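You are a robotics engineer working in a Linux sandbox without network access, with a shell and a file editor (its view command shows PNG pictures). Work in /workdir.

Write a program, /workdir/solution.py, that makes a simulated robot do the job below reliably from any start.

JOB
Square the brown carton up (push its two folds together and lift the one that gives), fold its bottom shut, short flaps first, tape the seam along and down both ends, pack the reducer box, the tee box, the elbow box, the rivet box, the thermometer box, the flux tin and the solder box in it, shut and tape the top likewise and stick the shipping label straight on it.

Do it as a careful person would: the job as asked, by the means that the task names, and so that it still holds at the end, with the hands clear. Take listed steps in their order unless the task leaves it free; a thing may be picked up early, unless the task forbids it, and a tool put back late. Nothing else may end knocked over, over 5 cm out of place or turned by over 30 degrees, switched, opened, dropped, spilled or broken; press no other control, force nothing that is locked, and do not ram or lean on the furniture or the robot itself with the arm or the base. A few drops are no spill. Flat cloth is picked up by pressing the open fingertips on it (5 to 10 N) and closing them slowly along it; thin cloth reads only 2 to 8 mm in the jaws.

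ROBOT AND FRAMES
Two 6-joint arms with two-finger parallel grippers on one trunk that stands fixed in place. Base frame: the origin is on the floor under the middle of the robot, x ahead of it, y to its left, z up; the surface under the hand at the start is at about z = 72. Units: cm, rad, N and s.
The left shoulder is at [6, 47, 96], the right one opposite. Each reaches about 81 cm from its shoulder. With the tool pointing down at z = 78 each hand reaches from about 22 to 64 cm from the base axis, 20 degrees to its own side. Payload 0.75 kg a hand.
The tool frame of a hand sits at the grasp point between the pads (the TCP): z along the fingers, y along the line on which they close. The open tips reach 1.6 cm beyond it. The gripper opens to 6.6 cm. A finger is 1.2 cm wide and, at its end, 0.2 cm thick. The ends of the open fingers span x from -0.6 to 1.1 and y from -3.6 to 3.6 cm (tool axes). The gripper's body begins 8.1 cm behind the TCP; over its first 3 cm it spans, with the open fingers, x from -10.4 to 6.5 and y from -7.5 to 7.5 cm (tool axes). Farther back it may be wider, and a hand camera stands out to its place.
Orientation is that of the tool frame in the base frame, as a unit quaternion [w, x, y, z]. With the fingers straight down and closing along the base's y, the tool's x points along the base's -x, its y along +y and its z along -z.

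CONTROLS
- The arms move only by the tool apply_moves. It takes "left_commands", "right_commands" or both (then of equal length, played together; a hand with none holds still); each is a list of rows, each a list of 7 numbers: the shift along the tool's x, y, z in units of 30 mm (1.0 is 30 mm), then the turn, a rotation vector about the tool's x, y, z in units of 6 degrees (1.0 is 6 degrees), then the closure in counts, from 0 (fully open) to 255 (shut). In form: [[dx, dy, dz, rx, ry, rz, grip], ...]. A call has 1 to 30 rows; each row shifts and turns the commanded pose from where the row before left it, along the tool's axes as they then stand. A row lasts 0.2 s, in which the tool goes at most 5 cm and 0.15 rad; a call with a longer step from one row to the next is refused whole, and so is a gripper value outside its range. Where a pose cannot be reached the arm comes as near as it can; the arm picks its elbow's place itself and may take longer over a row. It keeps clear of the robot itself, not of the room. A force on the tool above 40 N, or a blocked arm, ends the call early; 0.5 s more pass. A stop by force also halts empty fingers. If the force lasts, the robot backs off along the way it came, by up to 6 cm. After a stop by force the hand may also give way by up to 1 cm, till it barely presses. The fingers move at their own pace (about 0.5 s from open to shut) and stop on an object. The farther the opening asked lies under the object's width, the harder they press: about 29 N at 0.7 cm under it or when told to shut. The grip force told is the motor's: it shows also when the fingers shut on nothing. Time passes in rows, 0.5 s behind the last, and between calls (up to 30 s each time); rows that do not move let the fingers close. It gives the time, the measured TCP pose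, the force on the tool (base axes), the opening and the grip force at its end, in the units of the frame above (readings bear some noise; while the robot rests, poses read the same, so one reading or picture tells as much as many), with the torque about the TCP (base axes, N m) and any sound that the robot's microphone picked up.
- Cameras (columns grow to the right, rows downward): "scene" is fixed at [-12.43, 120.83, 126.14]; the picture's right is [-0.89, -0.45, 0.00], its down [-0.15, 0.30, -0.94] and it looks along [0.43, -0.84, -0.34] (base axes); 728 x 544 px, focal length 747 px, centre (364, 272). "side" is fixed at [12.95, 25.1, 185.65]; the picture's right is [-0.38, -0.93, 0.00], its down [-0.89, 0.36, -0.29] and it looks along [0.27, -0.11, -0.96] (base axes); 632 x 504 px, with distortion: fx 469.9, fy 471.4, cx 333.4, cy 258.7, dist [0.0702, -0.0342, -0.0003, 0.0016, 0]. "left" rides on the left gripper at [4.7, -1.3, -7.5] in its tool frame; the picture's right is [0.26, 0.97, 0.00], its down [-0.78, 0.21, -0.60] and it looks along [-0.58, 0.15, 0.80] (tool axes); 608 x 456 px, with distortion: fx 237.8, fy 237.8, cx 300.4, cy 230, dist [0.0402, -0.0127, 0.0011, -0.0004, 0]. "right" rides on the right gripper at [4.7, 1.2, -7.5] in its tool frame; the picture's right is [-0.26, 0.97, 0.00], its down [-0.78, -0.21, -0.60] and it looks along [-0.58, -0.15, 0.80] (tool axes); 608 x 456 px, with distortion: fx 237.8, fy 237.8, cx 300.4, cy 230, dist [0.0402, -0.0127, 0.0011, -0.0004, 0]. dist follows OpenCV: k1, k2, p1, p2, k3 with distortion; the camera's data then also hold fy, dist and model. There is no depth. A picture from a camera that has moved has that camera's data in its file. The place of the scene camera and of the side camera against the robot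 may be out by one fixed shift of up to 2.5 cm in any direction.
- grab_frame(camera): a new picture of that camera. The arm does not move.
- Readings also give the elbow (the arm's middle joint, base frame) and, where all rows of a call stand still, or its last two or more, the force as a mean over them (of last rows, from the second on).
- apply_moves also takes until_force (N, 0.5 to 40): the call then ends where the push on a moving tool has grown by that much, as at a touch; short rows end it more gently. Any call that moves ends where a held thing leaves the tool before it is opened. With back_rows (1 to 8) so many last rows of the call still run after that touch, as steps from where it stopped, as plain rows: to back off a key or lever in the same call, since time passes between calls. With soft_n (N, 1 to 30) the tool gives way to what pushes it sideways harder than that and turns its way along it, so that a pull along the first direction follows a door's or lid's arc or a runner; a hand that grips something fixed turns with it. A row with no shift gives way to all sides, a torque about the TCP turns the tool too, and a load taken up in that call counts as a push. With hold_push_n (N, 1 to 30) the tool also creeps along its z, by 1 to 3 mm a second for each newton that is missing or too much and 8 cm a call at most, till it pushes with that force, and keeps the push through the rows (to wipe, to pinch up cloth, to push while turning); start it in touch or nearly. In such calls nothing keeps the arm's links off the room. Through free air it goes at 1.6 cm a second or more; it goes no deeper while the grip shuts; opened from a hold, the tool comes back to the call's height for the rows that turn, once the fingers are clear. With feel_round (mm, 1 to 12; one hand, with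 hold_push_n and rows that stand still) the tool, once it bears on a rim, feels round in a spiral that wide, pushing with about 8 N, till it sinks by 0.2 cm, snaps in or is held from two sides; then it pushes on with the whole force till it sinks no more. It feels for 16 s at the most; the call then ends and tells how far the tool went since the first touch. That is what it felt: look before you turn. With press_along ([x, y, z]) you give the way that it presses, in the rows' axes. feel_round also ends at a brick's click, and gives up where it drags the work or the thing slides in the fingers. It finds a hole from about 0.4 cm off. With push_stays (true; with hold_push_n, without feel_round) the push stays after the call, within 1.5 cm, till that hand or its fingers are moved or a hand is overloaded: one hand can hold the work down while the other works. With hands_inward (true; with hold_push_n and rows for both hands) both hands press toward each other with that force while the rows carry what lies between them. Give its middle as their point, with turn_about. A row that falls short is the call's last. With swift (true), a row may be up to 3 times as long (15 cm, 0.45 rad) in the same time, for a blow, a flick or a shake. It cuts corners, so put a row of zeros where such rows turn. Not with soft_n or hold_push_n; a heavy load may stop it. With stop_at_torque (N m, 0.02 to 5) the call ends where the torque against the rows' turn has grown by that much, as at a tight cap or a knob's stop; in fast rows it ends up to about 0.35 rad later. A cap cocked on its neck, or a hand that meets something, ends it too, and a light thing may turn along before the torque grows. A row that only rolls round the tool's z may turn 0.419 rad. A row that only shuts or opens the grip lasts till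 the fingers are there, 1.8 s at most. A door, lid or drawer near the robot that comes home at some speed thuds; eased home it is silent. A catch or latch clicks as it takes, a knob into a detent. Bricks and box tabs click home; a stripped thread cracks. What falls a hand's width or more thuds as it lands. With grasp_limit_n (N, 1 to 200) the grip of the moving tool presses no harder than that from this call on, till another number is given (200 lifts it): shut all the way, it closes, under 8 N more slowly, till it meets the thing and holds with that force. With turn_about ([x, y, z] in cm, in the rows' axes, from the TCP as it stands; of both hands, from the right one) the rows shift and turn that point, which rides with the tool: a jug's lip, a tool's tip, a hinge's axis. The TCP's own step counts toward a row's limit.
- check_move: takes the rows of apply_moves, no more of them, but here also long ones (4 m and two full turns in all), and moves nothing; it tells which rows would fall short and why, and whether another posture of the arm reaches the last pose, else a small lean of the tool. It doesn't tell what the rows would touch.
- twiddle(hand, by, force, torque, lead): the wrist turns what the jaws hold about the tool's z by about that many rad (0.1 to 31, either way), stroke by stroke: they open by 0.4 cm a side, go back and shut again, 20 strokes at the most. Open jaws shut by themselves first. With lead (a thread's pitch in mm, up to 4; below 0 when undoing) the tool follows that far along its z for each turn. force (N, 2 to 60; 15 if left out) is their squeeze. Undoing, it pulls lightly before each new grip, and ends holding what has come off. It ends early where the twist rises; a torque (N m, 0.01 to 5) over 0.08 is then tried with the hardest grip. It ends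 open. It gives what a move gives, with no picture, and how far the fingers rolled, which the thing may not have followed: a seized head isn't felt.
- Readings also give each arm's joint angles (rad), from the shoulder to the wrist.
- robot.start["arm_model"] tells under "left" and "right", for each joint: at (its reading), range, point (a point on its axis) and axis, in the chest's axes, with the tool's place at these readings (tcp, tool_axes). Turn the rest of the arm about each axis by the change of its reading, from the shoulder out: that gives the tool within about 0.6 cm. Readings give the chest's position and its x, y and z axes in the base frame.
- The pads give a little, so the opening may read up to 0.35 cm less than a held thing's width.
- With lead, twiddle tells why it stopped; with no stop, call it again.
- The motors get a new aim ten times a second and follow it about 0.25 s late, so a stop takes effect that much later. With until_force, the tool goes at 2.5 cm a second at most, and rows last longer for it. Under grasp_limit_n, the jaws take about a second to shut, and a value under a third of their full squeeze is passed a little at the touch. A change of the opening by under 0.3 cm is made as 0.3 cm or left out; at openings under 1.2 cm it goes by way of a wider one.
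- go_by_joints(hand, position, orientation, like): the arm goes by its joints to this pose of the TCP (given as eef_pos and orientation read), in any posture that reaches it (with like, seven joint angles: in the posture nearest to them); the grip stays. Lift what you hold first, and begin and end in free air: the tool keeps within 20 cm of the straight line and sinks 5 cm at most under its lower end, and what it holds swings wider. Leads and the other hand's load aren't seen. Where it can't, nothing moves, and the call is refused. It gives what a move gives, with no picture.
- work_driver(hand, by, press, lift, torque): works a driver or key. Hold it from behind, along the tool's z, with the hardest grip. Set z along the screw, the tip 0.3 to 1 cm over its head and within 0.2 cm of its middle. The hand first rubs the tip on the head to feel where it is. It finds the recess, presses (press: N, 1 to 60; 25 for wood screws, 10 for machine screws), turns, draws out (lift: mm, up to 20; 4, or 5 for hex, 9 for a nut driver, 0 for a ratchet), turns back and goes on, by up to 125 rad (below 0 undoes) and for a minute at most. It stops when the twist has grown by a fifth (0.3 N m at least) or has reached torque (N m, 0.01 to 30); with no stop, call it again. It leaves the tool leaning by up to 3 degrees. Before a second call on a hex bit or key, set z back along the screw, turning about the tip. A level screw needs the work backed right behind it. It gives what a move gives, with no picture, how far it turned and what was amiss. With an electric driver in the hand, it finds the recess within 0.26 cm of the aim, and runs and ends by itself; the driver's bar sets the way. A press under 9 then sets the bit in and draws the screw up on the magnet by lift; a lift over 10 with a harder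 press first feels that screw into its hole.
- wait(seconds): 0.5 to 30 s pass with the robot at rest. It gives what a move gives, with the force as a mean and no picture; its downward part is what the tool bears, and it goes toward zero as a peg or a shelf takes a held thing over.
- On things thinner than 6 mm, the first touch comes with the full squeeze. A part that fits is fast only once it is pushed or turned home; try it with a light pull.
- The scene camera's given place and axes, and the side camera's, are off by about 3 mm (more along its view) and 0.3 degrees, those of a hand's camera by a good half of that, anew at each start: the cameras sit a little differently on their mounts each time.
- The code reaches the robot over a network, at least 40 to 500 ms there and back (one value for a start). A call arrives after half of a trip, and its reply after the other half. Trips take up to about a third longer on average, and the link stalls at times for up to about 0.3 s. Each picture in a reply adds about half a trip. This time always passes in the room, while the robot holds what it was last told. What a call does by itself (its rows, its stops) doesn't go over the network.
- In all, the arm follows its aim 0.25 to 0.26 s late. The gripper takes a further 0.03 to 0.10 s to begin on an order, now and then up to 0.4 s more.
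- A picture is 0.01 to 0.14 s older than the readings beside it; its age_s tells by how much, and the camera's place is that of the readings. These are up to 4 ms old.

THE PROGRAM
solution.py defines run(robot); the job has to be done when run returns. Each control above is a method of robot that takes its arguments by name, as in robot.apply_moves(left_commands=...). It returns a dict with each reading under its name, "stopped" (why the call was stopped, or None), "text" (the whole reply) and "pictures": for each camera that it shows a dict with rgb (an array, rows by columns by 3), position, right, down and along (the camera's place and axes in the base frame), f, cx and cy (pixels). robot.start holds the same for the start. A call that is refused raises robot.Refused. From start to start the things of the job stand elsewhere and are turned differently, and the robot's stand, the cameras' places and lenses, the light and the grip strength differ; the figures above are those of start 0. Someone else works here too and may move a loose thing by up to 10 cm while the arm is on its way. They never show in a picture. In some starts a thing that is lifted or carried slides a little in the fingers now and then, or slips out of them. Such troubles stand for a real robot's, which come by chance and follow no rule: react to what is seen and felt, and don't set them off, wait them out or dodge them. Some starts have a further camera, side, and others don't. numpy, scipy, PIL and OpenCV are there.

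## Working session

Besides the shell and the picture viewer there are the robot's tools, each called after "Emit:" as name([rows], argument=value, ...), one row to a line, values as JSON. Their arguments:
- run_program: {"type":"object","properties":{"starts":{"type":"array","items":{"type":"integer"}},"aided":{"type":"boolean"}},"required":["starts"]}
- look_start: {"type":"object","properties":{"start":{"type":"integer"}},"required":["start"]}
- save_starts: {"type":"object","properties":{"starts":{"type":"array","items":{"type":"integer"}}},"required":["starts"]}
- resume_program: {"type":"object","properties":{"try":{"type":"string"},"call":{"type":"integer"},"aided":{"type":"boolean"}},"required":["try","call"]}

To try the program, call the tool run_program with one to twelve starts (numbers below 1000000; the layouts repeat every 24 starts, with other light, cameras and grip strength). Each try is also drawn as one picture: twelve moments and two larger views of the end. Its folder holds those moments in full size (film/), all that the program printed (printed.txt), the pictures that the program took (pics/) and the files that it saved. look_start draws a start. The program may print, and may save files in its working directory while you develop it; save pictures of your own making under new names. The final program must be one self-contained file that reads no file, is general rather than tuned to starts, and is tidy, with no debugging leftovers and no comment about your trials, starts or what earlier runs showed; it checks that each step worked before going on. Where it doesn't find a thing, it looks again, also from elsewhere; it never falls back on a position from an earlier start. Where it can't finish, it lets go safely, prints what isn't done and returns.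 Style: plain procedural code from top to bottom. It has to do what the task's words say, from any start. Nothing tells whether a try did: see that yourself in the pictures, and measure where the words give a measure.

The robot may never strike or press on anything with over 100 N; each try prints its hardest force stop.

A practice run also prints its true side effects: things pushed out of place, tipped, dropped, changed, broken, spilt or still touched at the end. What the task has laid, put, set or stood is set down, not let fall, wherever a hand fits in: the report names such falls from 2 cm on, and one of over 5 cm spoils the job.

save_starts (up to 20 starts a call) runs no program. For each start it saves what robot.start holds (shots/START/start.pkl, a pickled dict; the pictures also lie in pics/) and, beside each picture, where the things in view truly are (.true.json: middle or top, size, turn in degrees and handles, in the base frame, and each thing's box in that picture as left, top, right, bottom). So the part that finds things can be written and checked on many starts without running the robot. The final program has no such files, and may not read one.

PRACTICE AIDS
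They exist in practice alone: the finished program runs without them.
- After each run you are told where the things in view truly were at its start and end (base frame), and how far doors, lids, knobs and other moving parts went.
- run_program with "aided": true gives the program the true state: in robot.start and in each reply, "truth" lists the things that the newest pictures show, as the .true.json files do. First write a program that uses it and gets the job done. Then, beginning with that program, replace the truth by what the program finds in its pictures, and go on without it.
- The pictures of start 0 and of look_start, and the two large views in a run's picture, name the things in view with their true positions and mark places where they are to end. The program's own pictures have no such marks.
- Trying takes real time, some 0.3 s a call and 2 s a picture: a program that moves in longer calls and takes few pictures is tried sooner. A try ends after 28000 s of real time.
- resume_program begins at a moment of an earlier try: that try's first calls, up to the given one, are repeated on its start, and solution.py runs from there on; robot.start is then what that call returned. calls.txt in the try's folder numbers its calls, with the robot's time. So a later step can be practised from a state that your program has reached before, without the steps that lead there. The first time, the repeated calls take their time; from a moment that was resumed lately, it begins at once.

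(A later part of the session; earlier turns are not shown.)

```bash
cd /workdir/dev; for f in e19 e20 e23 e25 e30 e32 e35 e36 e37 e39 e40; do echo "#### $f"; cat $f.py; done
```

```text
#### e19
def gunin():
    if DRY or 'red tape gun' not in S.fresh: return
    t=S.T['red tape gun']; p,R=meas('right'); c=R.T@(A(*t['centre'])-p); h=R.T@(A(*t['handles'][0])-p); note('   gun in hand',c.round(1),h.round(1),t['centre'],t['yaw'],t['tilt'])
def run(robot):
    again(robot,8,142)
    b=seen(); note(b.O,b.az); S.P=b.pts(90,90,50,50)
    if DRY: b=Box((40.6,3,90.65),136)
    o0=A(45.3,-34.9,76.1); G0=rot('z',9)
    def first(o0,G0): p,R,_,_=grip(o0,G0); return (p,rot('z',0)@G0@rot('x',11)@INH,0)
    P=[back(first(o0,G0),10),first(o0,G0)]+[grip(*rollover(o0,G0,s)) for s in np.linspace(0.12,1,8)]
    q=[x for x in branches('right',P) if x[1][0][4]<0][0]; note('   plan',q[0])
    go('away',right=(S.cmd['right'][0]+A(5,-20,0),))
    go('above',joint={'right':q[1][0]},free=True,right=P[0]); snap('right'); state()
    if not DRY: t=S.T['red tape gun']; o0=A(*t['centre']); G0=rot('z',t['yaw'])
    go('low',free=True,right=back(first(o0,G0),4)); go('low',free=True,step=1.5,right=first(o0,G0)); settle('right'); snap('right'); state()
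    go('shut',n=3,hold=3,right=(None,None,255)); snap('right'); gunin()
    W=lambda s,up=0: grip(*rollover(o0,G0,s,up=up),f=2.5*Z)
    go('roll',step=2,ang=0.1,right=[W(s) for s in np.linspace(0.15,0.5,4)]); snap('right'); gunin()
    go('roll',step=2,ang=0.1,right=[W(s) for s in np.linspace(0.6,0.85,3)]); snap('right'); gunin()
    go('lift',step=2,ang=0.1,right=[grip(*rollover(o0,G0,1,up=u),f=4*Z) for u in(3,10)]); snap('right','scene','side'); gunin()
    ck('gun')
    go('near',step=3,ang=0.1,right=grip(*gunpose(b.p(-19,0,-3),b.az,85),f=4*Z)); snap('right'); gunin()
    def top(z,w,f=0): return at(b.p(7.5,0,z),hand(b.az+180,25),gcount(w),-f*Z)
    q=plan(left=[top(8,6.6),top(0,3)])
    go('above',joint=q,free=True,left=top(8,6.6)); go('close',step=1,left=[top(5.3,6.6),top(3,4.5,6),top(0.6,3.2,10),top(0.5,3.2,15)]); snap('left','scene','side'); state()
    ck('held')
#### e20
def run(robot):
    again(robot,8,164)
    b=seen(); holdgun()
    if DRY: b=Box((40.6,3,90.65),136); S.cmd['right']=roller(b,-19,-3,85)[:2]; S.q['right']=ik('right',*S.cmd['right'],S.q['right'])
    note(b.O,b.az); S.P=b.pts(90,90,90,90)
    def top(z,w,f=0): return at(b.p(7.5,0,z),hand(b.az+180,25),gcount(w),-f*Z)
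    q=plan(left=[top(8,6.6),top(0,3)])
    go('above',joint=q,free=True,left=top(8,6.6)); go('close',step=1,left=[top(5.3,6.6),top(3,6.6,8),top(0.7,6.6,16),top(0.6,6.6,20)]); snap('scene','side'); state()
    need(min(now('back bottom flap'),now('front bottom flap'))>85,'flaps')
    if not DRY: b=seen()
    go('wall',step=1.5,free=True,right=roller(b,-15.5,-5,85)); settle('right'); snap('side'); where(b)
    ck('wall')
    go('touch',step=0.5,hold=3,right=[roller(b,-13.5,-5,85),roller(b,-13.5,-5,85,(6,0))]); snap('right','side'); where(b); state()
    go('up',step=0.7,right=roller(b,-13.5,0.3,85,(6,0))); snap('side'); where(b); state()
    go('round',step=0.5,right=[roller(b,-12.35-1.15*np.cos(a),0.3+1.15*np.sin(a),85,(6*np.cos(a),-6*np.sin(a))) for a in np.radians([30,60,90])]+[roller(b,-8,1.5,75,(0,-7))]); snap('left','side'); where(b); state()
    go('top',step=1,right=roller(b,-3,1.5,75,(0,-7))); snap('left','right','scene','side'); where(b); state()
    ck('half')
#### e23
def run(robot):
    resume(robot,'040_start8','wall'); S.obst.pop('roll',0); S.obst.pop('handle',0)
    b=Box((40.8,2.75,90.65),136)
    def top(z,w,f=0): return at(b.p(7.5,0,z),hand(b.az+180,25),gcount(w),-f*Z)
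    def side(z,f=0,x=-3,y=5.8): return edge(b.p(x,y,z),hand(b.az+120,30),gcount(3),-f*Z)
    go('turn',step=2,free=True,right=roller(b,-15.5,-6,100))
    go('touch',step=0.5,hold=2,right=[roller(b,-13.5,-6,100),roller(b,-13.5,-6,100,(7,0))]); snap('side'); where(b)
    go('upw',step=0.5,right=roller(b,-13.5,-3,100,(7,0))); go('upw',step=0.5,right=roller(b,-13.5,0,100,(7,0))); snap('side'); where(b)
    go('round',step=0.5,right=[roller(b,-13.3,1.3,95,(5,0)),roller(b,-12.2,1.5,90,(3,-3)),roller(b,-11,1.35,85,(2,-10))]); snap('side'); where(b)
    for x in(-7,-3):
        go('top',step=0.5,right=roller(b,x,1.35,85,(2,-10))); snap('side'); where(b)
    go('lift',step=1.5,left=[top(0.6,6.6),top(5,6.6),at(b.p(9,11,5),hand(b.az+150,25))])
    go('top',step=1,right=roller(b,4,1.35,85,(2,-10))); go('top',step=0.5,right=roller(b,10,1.35,85,(2,-10))); snap('side'); where(b); state()
    go('over',step=2.5,free=True,left=side(4)); snap('left'); go('press',step=1,left=[side(0.2),side(0.2,15)])
    ck('edge')
    go('round',step=0.5,right=[roller(b,11.5,1.35,70,(2,-9)),roller(b,13,1.2,55,(2,-6)),roller(b,14,0.3,50,(0,-3)),roller(b,13.8,-0.8,48,(0,-2))]); snap('scene'); where(b); state()
    go('down',step=0.5,right=[roller(b,13.5,-1.5,48,(-6,-2)),roller(b,13.5,-5.5,48,(-6,-2))]); snap('scene'); where(b); state()
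    ck('tail')
    for be in(58,68,78):
        go(f'cut{be}',step=0.7,right=roller(b,13.5+max(0,be-61)*0.04,-5.5,be,(-6,0))); snap('scene'); where(b)
    go('off',step=1,right=roller(b,18,-5,70)); go('off',step=2,right=roller(b,18,8,70)); go('off',step=3,right=roller(b,5,8,70,y=-12)); snap('scene','side'); state()
    ck('cut')
    go('look',step=3,right=[roller(b,-20,8,60,y=-12),roller(b,-45,0,15,y=-8)]); snap('right')
#### e25
def run(robot):
    resume(robot,'043_start8','tail'); S.obst.pop('roll',0); S.obst.pop('handle',0)
    b=Box((40.8,2.75,90.65),136); S.P=b.pts(90,90,90,90); S.n=204; sync('right')
    need(go('off',step=1.5,right=[roller(b,15.8,-5,90),roller(b,15.5,3.5,90)]),'off')
    p,R=S.cmd['left']; go('up',left=[(p+5*Z,),(p+A(0,22,8),)])
    o0=A(45.3,-35,76.1); G0=rot('z',10)
    def W(s,up=0,f=2.5):
        o,G=rollover(o0,G0,s,up=up); R=G@INH; return (o-R@S.gc,R,255,f*Z)
    go('home',step=3,ang=0.1,right=[roller(b,-16,4,85),W(1,12,4),W(0.85,3,4)])
    go('unroll',step=2,ang=0.1,right=[W(s) for s in np.linspace(0.85,0.13,7)]); snap('right'); state()
    go('open',n=2,hold=1,right=W(0.13,f=0)[:2]+(gcount(4.5),)); go('up',right=back(S.cmd['right'],12)); snap('right'); state()
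    R,p=hand(b.az-35,20),b.p(-22,-7,2)
    go('look',joint=plan(right=[(p,R),(p+Z,R)]),right=(p,R,0)); snap('right','side'); state(); obstacles()
    ck('taped'); S.P=None
    O,B=boxpose() if not DRY else (b.O-5.05*Z,np.column_stack([-b.X,-Z,b.Y]))
    O,B=tipover(O,B,A(43,3),-88,0)
    ck('lying')
    if not DRY: O,B=boxpose()
    O,B=tipover(O,B,A(38,6),-90,2.5)
    ck('over')
#### e30
def run(robot):
    resume(robot,'049_start8','lying'); obstacles()
    O,B=boxpose(); O,B=tipover(O,B,A(36.5,2.5),-90,2.5)
    b=seen() if not DRY else Box((36.5,2.5,82.8),90); S.P=b.pts(); note(b.O,b.az)
    W=lambda a,d=0,up=0: {h:back(inner(b,s,a,d=d),0,up) if up else inner(b,s,a,d=d) for h,s in(('left',1),('right',-1))}
    q=plan(**{h:[W(0,1.2,5)[h],W(0)[h],W(32)[h]] for h in SH})
    go('up',left=(S.cmd['left'][0]+8*Z,),right=(S.cmd['right'][0]+8*Z,))
    go('above',joint=q,free=True,**W(0,1.2,5)); go('low',step=2,**W(0,1.2))
    go('spread',step=1,**{h:[W(a)[h] for a in(0,8,20,32)] for h in SH}); snap('side'); state()
    go('off',step=1.5,**{h:[W(10,1)[h],W(10,1,6)[h]] for h in SH}); snap('side'); state()
    p,R=S.cmd['right']; go('away',right=(p+A(3,-25,4),))
    ck('spread')
    for k in ITEMS:
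        b=b if DRY else seen(); S.P=b.pts(0,0,-12,-12); t=S.T[k]; S.obst.pop(k)
        q,P,g=packplan(b,A(*t['centre']),t['yaw'],t['size'],*SLOTS[k])
        go('above',joint={'left':ik('left',*P[2],q)},free=True,left=P[2]+(g,)); go('low',free=True,left=back(P[1],0,4.5)); go('low',step=1.5,left=P[1])
        go('shut',n=2,hold=2,left=(None,None,255))
        need(go('lift',free=True,left=P[2:4]),'lift')
        need(go('down',step=1.5,left=P[4:]),'down')
        go('open',n=2,hold=1,left=(None,None,gcount(t['size'][1]+1.5)))
        need(go('up',step=2.5,left=P[-3:2:-1]),'up'); snap('left'); state(); note('   ',k,{a:S.T[k].get(a) for a in('centre','yaw','tilt')})
    go('away',left=(A(35,35,105),hand(-40,10))); snap('side'); state()
    ck('packed')
#### e32
def run(robot):
    resume(robot,'052_start8','packed'); obstacles()
    for k in ITEMS: S.obst.pop(k,0)
    b=seen(); b2=Box((39,2,b.O[2]),150); note(b.O,b.az); S.P=b.pts(0,0,-10,-10)
    q=plan(left=[back(shortflap(b,1,-10,7,d=1),4),shortflap(b,1,112),anchor(b,9),anchor(b,0),takeover(b,45),takeover(b,90)],right=[back(shortflap(b,-1,-10,7,d=1),4),shortflap(b,-1,112),hinge(b,0,10,4),hinge(b,50,0,4)])
    go('above',joint=q,free=True,left=back(shortflap(b,1,-10,7,d=1),4),right=back(shortflap(b,-1,-10,7,d=1),4))
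    go('low',free=True,step=2,left=shortflap(b,1,-10,7,d=1),right=shortflap(b,-1,-10,7,d=1)); S.P=b.pts(90,90,-10,-10)
    arc=((0,6.5),(20,6.9),(40,7),(60,6.6))
    go('both',step=1,left=[shortflap(b,1,a,r) for a,r in arc+((80,6),(100,5.5),(115,5.2))],right=[shortflap(b,-1,a,r) for a,r in arc]); snap('side'); state()
    go('over',step=2,left=[shortflap(b,1,85,5.5,rest=62),shortflap(b,1,58,5.5,d=0.5),shortflap(b,1,58,5.5,d=3),anchor(b,8,0.8),anchor(b,5,0.8)])
    go('near',step=1,left=[anchor(b,2,0.6,2),anchor(b,-0.3,0.4,5),anchor(b,-0.3,0,5)])
    go('far',step=1,right=[shortflap(b,-1,a,r) for a,r in((80,6),(100,5.5),(118,5.2))]); snap('side'); state()
    need(now('right top flap')>95,'far flap')
    if not DRY: b=seen()
    go('over',step=2.5,right=[shortflap(b,-1,85,5.5,rest=62),shortflap(b,-1,58,5.5,d=0.5),shortflap(b,-1,58,5.5,d=4),at(b.p(-7,3,10.5),hand(b.az,15),gcount(5)),hinge(b,0,10.5,5,-0.6)])
    go('low',step=2.5,free=True,right=[hinge(b,0,7,5,-0.6),hinge(b,0,4,4,0.2)]); settle('right')
    go('press',step=1,right=hinge(b,0,-0.2,2.8,0.2,4))
    go('pinch',n=3,hold=2,right=hinge(b,0,-0.2,0,f=4)); snap('side'); state()
    S.P=b.pts(90,90,90); go('fold',step=0.5,ang=0.08,right=[hinge(b,a,-0.2,0,f=3) for a in(20,40,51)]); snap('side'); state()
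    ck('first'); S.P=b.pts(90,90,54)
    go('over',step=2,free=True,left=[anchor(b,2,0.8),anchor(b,9,0.8),takeover(b,46,d=3),takeover(b,46,d=0.8)]); go('take',step=0.6,left=takeover(b,53))
    go('open',n=2,hold=1,right=hinge(b,50,0.3,1.4)); w=hinge(b,50,4.5,1.4,x=-17)
    go('out',step=1.5,right=[hinge(b,50,3,1.4,x=-8),hinge(b,50,4.2,1.4,x=-11),w,(w[0]+8*Z-2*b.X,)]); snap('side'); state()
    S.P=b.pts(90,90,90)
    go('back',step=0.8,left=[takeover(b,a) for a in(65,78,93)]); snap('side'); state()
    if not DRY: b=seen()
    mid=[Box(b.O+(b2.O-b.O)*s,b.az+(b2.az-b.az)*s) for s in np.linspace(0,1,6)]
    def pin(b,z,w,f=0,y=0): return at(b.p(-7,-8.67-y,z),hand(b.az,20),gcount(w),-f*Z)
    go('above',joint=True,free=True,right=pin(b,11,5,y=1)); go('low',free=True,right=pin(b,3,5,y=0.7)); go('pinch',n=3,hold=2,right=pin(b,3,0))
    go('off',step=1.5,left=[takeover(b,70,d=0.2),takeover(b,50,d=0.2),takeover(b,40,d=3)]); S.P=b2.pts(85,85,46)
    go('away',left=(S.cmd['left'][0]+A(0,14,6),)); snap('side'); state()
    go('yaw',step=1.5,ang=0.09,right=[pinch(m,3.2,0) for m in mid[1:]]); go('set',n=2,right=pinch(b2,3,0,3)); snap('side'); state()
    ck('yawed')
    b=b2 if DRY else seen(); S.P=b.pts(90,90,90); note(b.O,b.az)
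    q=plan(left=[sideanchor(b,8.5,0.8),sideanchor(b,0)]); go('above',joint=q,free=True,left=sideanchor(b,8.5,0.8))
    go('back',step=1,left=[sideanchor(b,5,0.8,2),sideanchor(b,0.2,0.5,8),sideanchor(b,0.1,0,8)]); snap('side'); state()
    go('open',n=2,hold=1,right=pinch(b2,3,4)); go('up',right=pin(b2,11,4,y=0.7))
    go('above',joint=True,free=True,right=back(frontflap(b,-18,d=1),4)); go('low',free=True,right=frontflap(b,-18,d=1)); S.P=b.pts(90,90,90,90)
    go('front',step=1,right=[frontflap(b,a) for a in(-8,5,20,40,60,75)]+[frontflap(b,92,f=3)]); snap('side'); state()
    go('off',step=2,right=[frontflap(b,60,d=0.3),frontflap(b,40,d=2),back(frontflap(b,30,d=4),12)],left=[sideanchor(b,3,0.8),sideanchor(b,8,0.8),(sideanchor(b,8,0.8)[0]+A(-5,12,3),)]); snap('side','scene'); state()
    ck('loose')
    if not DRY: b=seen()
    S.P=b.pts(90,90,50,50); t=S.T['red tape gun']; o0=A(*t['centre']); G0=rot('z',t['yaw'])
    def first(o0,G0): p,R,_,_=grip(o0,G0); return (p+0.4*Z,G0@rot('x',11)@INH,gcount(5.5))
    P=[back(first(o0,G0),10),first(o0,G0)]+[grip(*rollover(o0,G0,s)) for s in np.linspace(0.12,1,8)]
    q=[x for x in branches('right',P) if x[1][0][4]<0][0]; note('   plan',q[0])
    go('away',right=(S.cmd['right'][0]+A(5,-20,4),))
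    go('above',joint={'right':q[1][0]},free=True,right=P[0]); snap('right'); state(); S.obst.pop('roll',0); S.obst.pop('handle',0)
    t=S.T['red tape gun']; o0=A(*t['centre']); G0=rot('z',t['yaw'])
    go('low',free=True,right=back(first(o0,G0),4)); go('low',free=True,step=1.5,right=first(o0,G0)); settle('right')
    go('shut',n=3,hold=3,right=(None,None,255))
    W=lambda s,up=0: grip(*rollover(o0,G0,s,up=up),f=2.5*Z)
    go('roll',step=2,ang=0.1,right=[W(s) for s in np.linspace(0.15,0.85,7)])
    go('lift',step=2,ang=0.1,right=[grip(*rollover(o0,G0,1,up=u),f=4*Z) for u in(3,10)])
    go('near',step=3,ang=0.1,right=grip(*gunpose(b.p(-19,0,2),b.az,85),f=4*Z)); holdgun(); S.gun=1
    def top(z,w,f=0): return at(b.p(7.5,0,z),hand(b.az+180,25),gcount(w),-f*Z)
    def side(z,f=0,x=-3,y=5.8): return edge(b.p(x,y,z),hand(b.az+120,30),gcount(3),-f*Z)
    q=plan(left=[top(8,6.6),top(0,3),side(3)]); S.P=b.pts(90,90,90,90)
    go('above',joint=q,free=True,left=top(8,6.6)); go('close',step=1,left=[top(5.3,6.6),top(3,6.6,8),top(0.7,6.6,16),top(0.6,6.6,20)]); snap('side'); state()
    if not DRY: b=seen()
    S.b=(b.O,b.az)
    go('turn',step=2,free=True,right=roller(b,-15.5,-5.5,100)); ck('wall')
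    go('touch',step=0.5,hold=2,right=[roller(b,-13.5,-5.5,100),roller(b,-13.5,-5.5,100,(7,0))])
    go('upw',step=0.5,right=roller(b,-13.5,0,100,(7,0)))
    go('round',step=0.5,right=[roller(b,-13.3,1.3,95,(5,0)),roller(b,-12.2,1.5,90,(3,-3)),roller(b,-11,1.35,85,(2,-10))])
    go('top',step=0.7,right=roller(b,-3,1.35,85,(2,-10))); snap('side'); where(b)
    go('lift',step=1.5,left=[top(0.6,6.6),top(5,6.6),at(b.p(9,11,5),hand(b.az+150,25))])
    go('top',step=1,right=roller(b,9,1.35,85,(2,-10))); snap('side'); where(b); state()
    go('over',step=2.5,free=True,left=side(4)); go('press',step=1,left=[side(0.2),side(0.2,15)])
    ck('edge')
    go('round',step=0.5,right=[roller(b,11.3,1.35,65,(2,-9)),roller(b,13,1.2,48,(2,-6)),roller(b,14,0.3,42,(0,-3)),roller(b,13.8,-0.8,39,(0,-2))]); snap('scene'); where(b); state()
    go('down',step=0.5,right=[roller(b,13.5,-1.5,38,(-6,-2)),roller(b,13.5,-5.2,38,(-6,-2))]); snap('scene'); where(b); state()
    ck('tail')
    need(go('cut',step=0.7,right=[roller(b,13.5+max(0,be-61)*0.04,-5.2,be,(-6,0)) for be in(50,60,70,80)]),'cut'); snap('scene'); where(b)
    need(go('off',step=1.5,right=[roller(b,15.8,-4.5,88),roller(b,15.5,3.5,88)]),'off')
    p,R=S.cmd['left']; go('up',left=[(p+5*Z,),(p+A(0,22,12),)])
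    def W(s,up=0,f=2.5):
        o,G=rollover(o0,G0,s,up=up); R=G@INH; return (o-R@S.gc,R,255,f*Z)
    need(go('home',step=3,ang=0.1,right=[roller(b,-10,4,80),roller(b,-18,4,60),W(1,12,4),W(0.85,3,4)]),'home')
    go('unroll',step=2,ang=0.1,right=[W(s) for s in np.linspace(0.85,0.13,7)]); snap('right'); state()
    go('open',n=2,hold=1,right=W(0.13,f=0)[:2]+(gcount(4.5),)); go('up',right=back(S.cmd['right'],12)); S.gun=0; snap('right','side','scene'); state()
    ck('taped')
#### e35
def peek():
    a,b=S.gc,S.gR; holdgun(); S.gc,S.gR=a,b
def run(robot):
    resume(robot,'054_start8','wall'); b=Box(*S.b); S.corr=np.zeros(3)
    def top(z,w,f=0): return at(b.p(7.5,0,z),hand(b.az+180,25),gcount(w),-f*Z)
    def side(z,f=0,x=-3,y=5.8): return edge(b.p(x,y,z),hand(b.az+120,30),gcount(3),-f*Z)
    trace(b,'near',[(-15.5,-3,100,(0,0))],(0,1,1)); holdgun()
    trace(b,'touch',[(-13.5,-3,100,(0,0)),(-13.5,-3,100,(7,0))],(0,1,1),hold=2); peek()
    trace(b,'upw',[(-13.5,-1.5,100,(7,0))],(0,1,1))
    trace(b,'upw',[(-13.5,0,100,(7,0))],(0,1,1)); peek()
    for k in range(3):
        r=trace(b,'round',[(-13.3,1,97,(5,0)),(-12.6,1.9,92,(2,0))][k>0:],(0,1,1))
        if DRY or r[2]>1.5: break
    holdgun(); snap('left')
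    for k in range(3):
        r=trace(b,'in',[(-11.8,2.3,87,(0,0))],(1,1,1))
        if DRY or r[0]>-12: break
    trace(b,'press',[(-11.3,1.35,85,(1,-13))],(0,1,0)); snap('left'); peek()
    trace(b,'top',[(-7,1.35,85,(2,-13))],(1,1,0),0.7)
    trace(b,'top',[(-3,1.35,85,(2,-13))],(1,1,0),0.7); snap('left'); peek()
    need('rip' in S.r['text'] or DRY,'no tape'); ck('half')
    go('lift',step=1.5,left=[top(0.6,6.6),top(5,6.6),at(b.p(9,11,5),hand(b.az+150,25))])
    trace(b,'top',[(3,1.35,85,(2,-13))],(1,1,0),1)
    trace(b,'top',[(9,1.35,85,(2,-13))],(1,1,0),1); peek(); snap('side'); where(b); state()
    go('over',step=2.5,free=True,left=side(4)); go('press',step=1,left=[side(0.2),side(0.2,15)])
    ck('edge')
    trace(b,'round',[(11.3,1.35,65,(2,-12))],(1,1,0))
    trace(b,'round',[(13,1.2,48,(2,-6)),(14,0.3,42,(0,-3)),(13.8,-0.8,39,(0,-2))],(0,1,0)); snap('scene'); where(b); state()
    trace(b,'down',[(13.5,-1.5,38,(-6,-2)),(13.5,-3,38,(-6,-2))],(0,1,1))
    trace(b,'down',[(13.5,-4.2,38,(-6,-2))],(0,1,1)); snap('scene'); where(b); state()
    ck('tail')
    need(trace(b,'cut',[(13.5+max(0,be-61)*0.04,-4.2,be,(-6,0)) for be in(50,60,70,80)],(0,1,1),0.7) is not None,'cut'); snap('scene'); where(b)
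    need(go('off',step=1.5,right=[roller(b,15.8,-4.5,88),roller(b,15.5,3.5,88)]),'off')
    p,R=S.cmd['left']; go('up',left=[(p+5*Z,),(p+A(0,22,12),)])
    t=S.T['red tape gun']; o0=A(45.3,-35,76.1); G0=rot('z',10)
    def W(s,up=0,f=2.5):
        o,G=rollover(o0,G0,s,up=up); R=G@INH; return (o-R@S.gc,R,255,f*Z)
    need(go('home',step=3,ang=0.1,right=[roller(b,5,5,85),roller(b,-18,6,80),roller(b,-24,6,60),W(1,12,4),W(0.85,3,4)]),'home')
    go('unroll',step=2,ang=0.1,right=[W(s) for s in np.linspace(0.85,0.13,7)]); snap('right'); state()
    go('open',n=2,hold=1,right=W(0.13,f=0)[:2]+(gcount(4.5),)); go('up',right=back(S.cmd['right'],12)); S.gun=0; snap('right','side','scene'); state()
    ck('taped')
#### e36
def run(robot):
    resume(robot,'059_start8','edge'); b=Box(*S.b); trueroller(b)
    S.corr[0]=0
    trace(b,'round',[(11.3,1.35,70,(1,-12))],(0,1,0)); trueroller(b)
    trace(b,'round',[(13,1.8,55,(0,-3)),(14.8,1,40,(0,0)),(14.8,-2,30,(0,0))],(0,1,1),1); trueroller(b)
    for f in(0,2,4,6):
        trace(b,f'f{f}',[(13.5,-2+0.3*f,30,(-f,0))],(0,1,0),hold=2); trueroller(b)
    snap('scene')
    for z in(-1,-2,-3):
        trace(b,f'z{z}',[(13.5,z,30,(-6,0))],(0,1,0)); trueroller(b)
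    snap('scene'); ck('tail')
    for be in(36,42,48):
        trace(b,f'b{be}',[(13.5,-3,be,(-6,0))],(0,1,0)); trueroller(b)
    trace(b,'off',[(16,-3,60,(0,0)),(16,5,85,(0,0))],(0,1,0),1.5); snap('scene')
#### e37
def run(robot):
    resume(robot,'060_start8','tail'); b=Box(*S.b)
    for f in(8,10,12,14):
        trace(b,f'f{f}',[(13.5,-2,30,(-f,0))],(0,1,0),hold=1); trueroller(b)
        if 'rip' in open('log.txt').read(): break
        trace(b,f'f{f}',[(13.5,0,30,(-f,0))],(0,1,0)); trueroller(b)
        if 'rip' in open('log.txt').read(): break
    snap('scene'); state()
    for be in(36,42,48):
        trace(b,f'b{be}',[(13.5,-3,be,(-6,0))],(0,1,0)); trueroller(b)
    trace(b,'off',[(16,-3,60,(0,0)),(16,5,85,(0,0))],(0,1,0),1.5); snap('scene')
#### e39
def lstate():
    if 'shipping label' in S.fresh:
        t=S.T['shipping label']; p,R=meas('right'); note('   label',{k:v for k,v in t.items() if k not in('name','size')},'in hand',(R.T@(A(*t['centre'])-p)).round(1))
def labelhand(az,pitch=15,skew=30): return rot('z',az)@rot('y',pitch)@hand(-skew,90,90)
def run(robot):
    resume(robot,'059_start8','taped'); obstacles(); b=seen() if not DRY else Box((39.3,1.8,82.25),147); S.P=b.pts(90,90,90,90)
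    c=A(*S.T['shipping label']['centre']); yaw=S.T['shipping label']['yaw']+90; u=rot('z',yaw)@A(1,0,0); v=np.cross(Z,u)
    S.obst['feeder']=(c+3.5*u-3.8*Z,rot('z',yaw),(10.2,12,7.5))
    R=labelhand(yaw); t=c-4.2*u+1*v+0.2*Z; R2=labelhand(b.az)
    def lay(x,z,g=None): return at(b.p(-4.2+x,-5.3,0.35+z),R2,g)
    P=[at(t-5*u+9*Z,R),at(t-5*u,R),at(t,R),at(t-3*u+2*Z,R),at(t-10*u+6*Z,R),at(t-10*u+14*Z,R),lay(1.3,10),lay(0,1.3)]
    q=plan(right=P); g=gcount(2.5)
    go('up',right=(S.cmd['right'][0]+8*Z,))
    go('above',joint=q,free=True,right=P[0][:2]+(g,)); go('low',free=True,step=2,right=P[1]); settle('right')
    go('in',step=1,right=P[2]); snap('right'); lstate()
    go('shut',n=2,hold=2,right=(None,None,255)); snap('right'); lstate()
    go('pull',step=1.5,right=P[3:5]); snap('right'); lstate()
    go('over',step=3,free=True,right=P[5:7]); go('low',step=2,free=True,right=lay(1.3,6.5)); settle('right'); snap('right','scene','side'); lstate()
    ck('label')
    go('lay',step=0.6,right=[lay(1.3,5),lay(0.6,3),lay(0.1,1.4)]); snap('scene','side'); lstate()
    def dab(x,z,f=0): return at(b.p(x,-4.3,0.35+z),hand(b.az+180,20),gcount(4),-f*Z)
    q=plan(left=[dab(2,8),dab(2,0),dab(-5,0)])
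    go('above',joint=q,free=True,left=dab(1,7)); go('low',free=True,left=dab(1,2)); go('press',step=0.7,left=[dab(1,0),dab(1,0,10)]); snap('left'); lstate()
    go('open',n=2,hold=1,right=lay(0,1.2,gcount(1))); go('out',step=0.8,right=[back(lay(0,1.2),3),back(lay(0,1.2),6,3)]); snap('left','scene','side'); lstate()
    go('away',right=(S.cmd['right'][0]+A(3,-15,8),))
    x0=1
    for x in(-2,-4.8,4.8):
        go('dab',step=1.2,left=[dab(x0,0),dab(x0,2),dab(x,2),dab(x,0),dab(x,0,10)]); x0=x; snap('left'); lstate()
    go('up',left=[dab(x0,0),dab(x0,8),(A(35,30,100),)]); snap('scene','side'); lstate(); state()
    ck('done')
#### e40
LOOKS=[((38,-14,106),(42,-14),0),((28,-32,102),(44,-18),20),((48,-22,99),(43,-8),60),((33,-16,97),(45,-30),-55),((50,-38,104),(43,-20),-90),((42,-44,100),(46,-40),10)]
def lookpose(h,p,aim,turn):
    s=1 if h=='right' else -1; p=A(*p)*A(1,s,1); z=unit(A(aim[0],aim[1]*s,72)-p-7.5*Z)
    return p,frame(z,rot('z',turn*s)@A(0,1,0))@rot('y',12)
def run(robot):
    init(robot); out=[]
    def shot(c):
        g=robot.grab_frame(camera=c); out.append((c,g['pictures'][c],{k:v for k,v in g.items() if k not in('pictures',)}))
    for i,l in enumerate(LOOKS):
        W={h:lookpose(h,*l) for h in SH}
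        q={h:ik(h,*W[h]) for h in SH}; note('   plan',q['right'])
        go('look',joint=q,step=4.5,ang=0.14,**W)
        for h in SH: shot(h)
        if i in(0,5): shot('side')
    shot('scene')
    pickle.dump(out,open('survey.pkl','wb'))
```

```bash
cd /workdir/dev/src; cat 10_geometry.py 20_arm.py 40_vision.py
```

```text
"""Squares up a flat carton, tapes its bottom, packs it, tapes its top and labels it.

Lengths are in cm, forces in N, joint angles in rad and all other angles in degrees.
"""
from collections import namedtuple
from types import SimpleNamespace

import cv2
import numpy as np
from scipy.spatial.transform import Rotation


class Trouble(Exception):
    """A step has not done what it should."""


S = SimpleNamespace()  # the robot and all that is known about it and the table
HANDS = ("left", "right")
TABLE = 72.0
X, Y, Z = np.eye(3)


def check(condition, complaint):
    if not condition:
        raise Trouble(complaint)


# ---------------------------------------------------------------- geometry

def vec(*values):
    return np.array(values, float)


def norm(v):
    return float(np.linalg.norm(v))


def unit(v):
    return np.asarray(v, float) / norm(v)


def cos(degrees):
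    return np.cos(np.radians(degrees))


def sin(degrees):
    return np.sin(np.radians(degrees))


def wrap(degrees, period=360):
    return (degrees + period / 2) % period - period / 2


def heading(azimuth):
    return vec(cos(azimuth), sin(azimuth), 0)


def azimuth_of(v):
    return float(np.degrees(np.arctan2(v[1], v[0])))


def rotation(rotvec):
    return Rotation.from_rotvec(rotvec).as_matrix()


def rotvec_of(R):
    return Rotation.from_matrix(R).as_rotvec()


def turn(axis, degrees):
    return rotation(np.radians(degrees) * axis)


def frame(z, y):
    """Axes with the given z, and with y as near as can be to the given y."""
    z = unit(z)
    y = unit(y - z * (y @ z))
    return np.column_stack([np.cross(y, z), y, z])


def grid(*axes):
    return np.stack(np.meshgrid(*axes, indexing="ij"), -1).reshape(-1, len(axes))


def span(reach, step):
    """Evenly spaced values from -reach to reach, with 0 among them."""
    count = int(round(reach / step))
    return step * np.arange(-count, count + 1)


def placed(points, pose):
    """Points of a thing that stands at pose = (x, y, yaw)."""
    return np.asarray(points, float) @ turn(Z, pose[2]).T + vec(pose[0], pose[1], 0)


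def gap_to_block(points, low, high):
    """Distances of points from a block with these corners; negative inside it."""
    beyond = np.maximum(np.asarray(low) - points, points - np.asarray(high))
    return np.linalg.norm(np.maximum(beyond, 0), axis=-1) + np.minimum(beyond.max(-1), 0)


def least_squares(residuals, x, middle, sigma, scale, rounds=3):
    """Robust Gauss-Newton fit of x, which beforehand is known to be middle +- sigma."""
    for _ in range(rounds):
        r = residuals(x)
        J = np.column_stack([(residuals(x + step) - r) * 1e3 for step in np.diag(sigma) * 1e-3])
        weighted = J.T / (1 + (r / scale) ** 2) / 4
        x = x - sigma * np.linalg.solve(weighted @ J + np.eye(len(x)), weighted @ r + (x - middle) / sigma)
    return x


# ---------------------------------------------------------------- the arms

SHOULDER = {"left": vec(6, 47, 96), "right": vec(6, -47, 96)}
MIRROR = {"left": -1, "right": 1}
UPPER_ARM, FOREARM, HAND_LENGTH = np.hypot(30, 5.955), 30.0, 19.97
ELBOW_BEND = np.arctan2(5.955, 30)
LOWEST = vec(-3.054, -1.815, 0.035, -3.054, -1.8326, -3.054)
HIGHEST = vec(3.054, 1.2217, 3.1067, 3.054, 2.199, 3.054)
GIVE = np.radians(vec(0.78, 0.2, 0.17, 2, 0.33, 2.5))  # how far the joints yield per N m
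OPEN = 6.6


def about_z(angle):
    c, s = np.cos(angle), np.sin(angle)
    return np.array([[c, -s, 0], [s, c, 0], [0, 0, 1]])


def about_y(angle):
    c, s = np.cos(angle), np.sin(angle)
    return np.array([[c, 0, s], [0, 1, 0], [-s, 0, c]])


def joints_in(reply, hand):
    return np.delete(np.array(reply[hand + "_joint angles"], float), 2)


def tool_pose(hand, q):
    m = MIRROR[hand]
    waist = about_z(m * q[0])
    forearm = waist @ about_y(q[1] + q[2])
    R = forearm @ about_z(m * q[3]) @ about_y(q[4]) @ about_z(m * q[5])
    elbow = SHOULDER[hand] + UPPER_ARM * (waist @ about_y(q[1] + ELBOW_BEND))[:, 2]
    return elbow + FOREARM * forearm[:, 2] + HAND_LENGTH * R[:, 2], R


def wrist_of(hand, p, R):
    """The middle of the wrist, from the shoulder."""
    return p - HAND_LENGTH * R[:, 2] - SHOULDER[hand]


def postures(hand, p, R):
    """The two sets of joint angles that bring the tool to a pose, or as near to it as the arm reaches."""
    m = MIRROR[hand]
    wrist = wrist_of(hand, p, R)
    d = min(norm(wrist), UPPER_ARM + FOREARM - 0.01)
    waist = np.arctan2(wrist[1], wrist[0])
    lean = np.arctan2(np.hypot(wrist[0], wrist[1]), wrist[2])
    upper = lean - np.arccos((UPPER_ARM ** 2 + d ** 2 - FOREARM ** 2) / (2 * UPPER_ARM * d))
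    fore = lean + np.arccos((FOREARM ** 2 + d ** 2 - UPPER_ARM ** 2) / (2 * FOREARM * d))
    M = (about_z(waist) @ about_y(fore)).T @ R
    return [vec(m * waist, upper - ELBOW_BEND, fore - upper + ELBOW_BEND,
                m * np.arctan2(s * M[1, 2], s * M[0, 2]), s * np.arccos(np.clip(M[2, 2], -1, 1)),
                m * np.arctan2(s * M[2, 1], -s * M[2, 0])) for s in (1, -1)]


def posture_near(hand, p, R, near):
    """The joint angles for a pose that follow on smoothly from those given."""
    choices = postures(hand, p, R)
    for q in choices:
        q[[3, 5]] += 2 * np.pi * np.round((near - q)[[3, 5]] / (2 * np.pi))
    return min(choices, key=lambda q: np.abs(q - near).sum())


def jacobian(hand, q):
    """Motion of the tool (m, rad) per rad of each joint."""
    p, R = tool_pose(hand, q)
    moved = [tool_pose(hand, q + step) for step in 1e-5 * np.eye(6)]
    return np.column_stack([np.r_[(p2 - p) / 100, rotvec_of(R2 @ R.T)] for p2, R2 in moved]) / 1e-5


DOWNWARD = np.diag([-1.0, 1, -1])
TO_JOINTS = {hand: np.linalg.inv(jacobian(hand, postures(hand, SHOULDER[hand] + vec(32, 0, -16), DOWNWARD)[0]))
             for hand in HANDS}


def joint_offsets(hand, error):
    """How far the joints are off their readings, from the tool's shift and turn in a middling pose."""
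    return TO_JOINTS[hand] @ error[6:]


# ---------------------------------------------------------------- pictures

def view_from(camera, picture, reply):
    """A picture with its camera's pose and the images that the searches work on."""
    view = SimpleNamespace(camera=camera, picture=picture, R=np.column_stack(
        [picture["right"], picture["down"], picture["along"]]), t=np.array(picture["position"], float))
    view.told = view.R, view.t
    if camera in HANDS:
        view.q = joints_in(reply, camera)
        p, R = tool_pose(camera, view.q)
        view.told = R.T @ view.R, R.T @ (view.t - p)
    view.R, view.t = camera_pose(view, S.errors[camera])
    red, green, blue = cv2.split(np.log(cv2.GaussianBlur(picture["rgb"].astype(np.float32), (0, 0), 1.0) + 4))
    view.light, view.warmth = (red + green + blue) / 3, red - blue
    view.green = green - 0.6 * red - 0.4 * blue
    dark = (picture["rgb"].max(2) < 55).astype(np.uint8)
    view.dark = cv2.dilate(dark, np.ones((5, 5), np.uint8)) > 0
    return view


def look(camera):
    return view_from(camera, S.robot.grab_frame(camera=camera)["pictures"][camera], S.reply)


def camera_pose(view, error, play=0):
    """Where a camera truly is, given its turn and shift on its mount and, for a hand, the tool's error."""
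    R, t = view.told[0] @ rotation(error[:3]), view.told[1] + error[3:6]
    if view.camera not in HANDS:
        return R, t
    p, tool = tool_pose(view.camera, view.q + joint_offsets(view.camera, error) + play)
    return tool @ R, p + tool @ t


def project(view, points, pose=None):
    """Pixels of points; those outside the lens's field land far outside the picture."""
    R, t = pose or (view.R, view.t)
    local = (points - t) @ R
    depth = np.maximum(local[..., 2], 1e-3)
    x, y = local[..., 0] / depth, local[..., 1] / depth
    c = view.picture
    k1, k2, p1, p2, k3 = c.get("dist", np.zeros(5))
    r2 = np.minimum(x * x + y * y, 3.0)
    gain = 1 + r2 * (k1 + r2 * (k2 + r2 * k3))
    u = x * gain + 2 * p1 * x * y + p2 * (r2 + 2 * x * x)
    v = y * gain + 2 * p2 * x * y + p1 * (r2 + 2 * y * y)
    pixels = np.stack([c["f"] * u + c["cx"], c.get("fy", c["f"]) * v + c["cy"]], -1)
    return np.where(local[..., 2:] > 1, np.clip(pixels, -5000, 5000), -5000)


def sample(image, pixels):
    """The image's values at the pixels; NaN outside it."""
    rows = pixels.reshape(-1, pixels.shape[-2], 2).astype(np.float32)
    values = [cv2.remap(image, part, None, cv2.INTER_LINEAR, borderValue=(np.nan,) * 4)
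              for part in np.array_split(rows, len(rows) // 30000 + 1)]
    return np.concatenate(values).reshape(pixels.shape[:-1] + image.shape[2:])


def across(view, points, tangents, pose=None):
    """Pixels of points on edges, and unit vectors across these edges in the picture."""
    pixels = project(view, points, pose)
    along = project(view, points + 0.1 * tangents, pose) - pixels
    normals = np.stack([-along[..., 1], along[..., 0]], -1)
    return pixels, normals / (np.linalg.norm(normals, axis=-1, keepdims=True) + 1e-9)


def line(a, b, spacing=1.0):
    """Rows along an edge, short of its ends: point, tangent, and the side on which card lies if that is known."""
    a, b = np.asarray(a, float), np.asarray(b, float)
    count = max(2, int(round(norm(b - a) / spacing)))
    return np.array([np.r_[a + (b - a) * (i + 0.5) / count, unit(b - a), 0] for i in range(count)])


def edges_at(edges, pose):
    return placed(edges[:, :3], pose), edges[:, 3:6] @ turn(Z, pose[2]).T


def slopes(image):
    return [cv2.Sobel(image.astype(np.float32), -1, *order, scale=1 / 8) for order in ((1, 0), (0, 1))]


def edge_image(view, blur):
    """Per pixel: the doubled direction across its edge, as long as that edge is clear, and the way into card."""
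    doubled, strength = 0, 0
    for image in (view.light, 0.6 * view.warmth, 1.5 * view.green):
        dx, dy = slopes(image - cv2.GaussianBlur(image, (0, 0), 3))
        doubled, strength = doubled + np.dstack([dx * dx - dy * dy, 2 * dx * dy]), strength + dx * dx + dy * dy
    strongest = cv2.dilate(strength, np.ones((5, 5), np.uint8))
    edges = doubled / (strongest[..., None] + 0.02 ** 2) * np.hypot(1, 1.3 * blur)
    _, warmth, green = S.wood[view.camera]
    card = np.clip((view.green - green) / 0.04, 0, 1) * np.clip((view.warmth - warmth + 0.25) / 0.15, 0, 1)
    inward = np.dstack(slopes(card)) * 2.5 * np.hypot(1.5, blur)
    return cv2.GaussianBlur(np.dstack([edges, inward]).astype(np.float32), (0, 0), blur)


def block_faces(low, high):
    """The top and the sides of a block, each as a corner and two sides."""
    low, high = vec(*low), vec(*high)
    dx, dy, dz = np.diag(high - low)
    return [(high, -dx, -dy), (high, -dx, -dz), (high, -dy, -dz), (low, dx, dz), (low, dy, dz)]


def rims(faces, spacing=1.0):
    sides = [(a, a + step) for o, u, v in faces for a, step in ((o, u), (o, v), (o + u, v), (o + v, u))]
    return np.unique(np.vstack([line(a, b, spacing) for a, b in sides]).round(2), axis=0)


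def ring(middle, radius, spacing=0.7):
    corners = [vec(*middle) + radius * heading(a) for a in np.linspace(0, 360, int(np.pi * radius / spacing) + 1)]
    return np.vstack([line(a, b, spacing) for a, b in zip(corners, corners[1:])])


def hidden(points, faces, eye, margin):
    """Whether the eye's ray to each point meets a face at least the margin before it."""
    rays = points - eye
    met = np.zeros(len(points), bool)
    for o, u, v in faces:
        to_face = np.linalg.inv(np.column_stack([u, v, unit(np.cross(u, v))]))
        start, step = to_face @ (eye - o), rays @ to_face.T
        share = -start[2] / (step[:, 2] + 1e-9)
        inside = (np.abs(start[:2] + share[:, None] * step[:, :2] - 0.5) < 0.51).all(1)
        met |= inside & (share > 0) & ((1 - share) * np.linalg.norm(rays, axis=1) > margin)
    return met


def in_sight(edges, faces, eye):
    return edges[~hidden(edges[:, :3], faces, eye, 0.7)]


def card_edges(edges, faces, eye):
    """The edges in sight of a thing of card, with the side on which it lies for those that outline it."""
    edges = in_sight(edges, faces, eye)
    side = np.cross(edges[:, :3] - eye, edges[:, 3:6])
    side *= 0.6 / (np.linalg.norm(side, axis=1, keepdims=True) + 1e-9)
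    edges[:, 6] = np.subtract(*[1.0 * hidden(edges[:, :3] + way * side, faces, eye, -99) for way in (1, -1)])
    return edges


def search(views, parts_for, pose, reach, swing, step):
    """Tries poses round the given one for the best fit of a thing's edges to the pictures.

    parts_for(eye) lists the thing's parts as seen from there, each as a list of the shapes it may take.
    Returns the pose, the number of each part's shape, and the share of the edges that was seen.
    """
    shifts = grid(span(reach, step), span(reach, step), [0])
    sights = []
    for view in views:
        parts = parts_for((view.t - vec(pose[0], pose[1], 0)) @ turn(Z, pose[2]))
        shapes = [shape for part in parts for shape in part]
        edges = np.vstack(shapes)
        points, tangents = edges_at(edges, pose)
        rays = (points - view.t) / np.linalg.norm(points - view.t, axis=1, keepdims=True)
        broadside = np.linalg.norm(np.cross(rays, tangents), axis=1, keepdims=True)
        owner = broadside * np.repeat(np.eye(len(shapes)), [len(shape) for shape in shapes], 0)
        blur = 0.5 + 0.4 * step * view.picture["f"] / norm(view.t - vec(pose[0], pose[1], TABLE))
        sights.append((view, edges, owner, edge_image(view, blur)))
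    cuts = np.cumsum([len(part) for part in parts])[:-1]
    best = (-np.inf,)
    for yaw in pose[2] + span(swing, 4 * step):
        score, count = 0, 0
        for view, edges, owner, image in sights:
            points, tangents = edges_at(edges, (pose[0], pose[1], yaw))
            nx, ny = across(view, points, tangents)[1].T
            seen = sample(image, project(view, points + shifts[:, None]))
            edge = np.maximum(seen[..., 0] * (nx * nx - ny * ny) + seen[..., 1] * 2 * nx * ny, 0)
            outline = np.clip((seen[..., 2] * nx + seen[..., 3] * ny) * edges[:, 6], -0.2, 1)
            score = score + np.nan_to_num(edge + outline - 0.15) @ owner
            count = count + np.isfinite(edge[len(edge) // 2]) @ owner
        scores = np.split(score, cuts, 1)
        total = sum(part.max(1) for part in scores)
        i = total.argmax()
        if total[i] > best[0]:
            chosen = [int(part[i].argmax()) for part in scores]
            share = 0.15 + total[i] / max(1, sum(part[k] for part, k in zip(np.split(count, cuts), chosen)))
            best = (total[i], vec(pose[0] + shifts[i, 0], pose[1] + shifts[i, 1], yaw), chosen, float(share))
    return best[1:]


def locate(views, edges_for, pose, reach=1.5, swing=6):
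    """The pose of a rigid thing near the given one, and the share of its edges that was seen."""
    pose = search(views, lambda eye: [[edges_for(eye)]], pose, reach, swing, 0.3)[0]
    pose, _, share = search(views, lambda eye: [[edges_for(eye)]], pose, 0.4, min(swing, 2), 0.1)
    return pose, share
```

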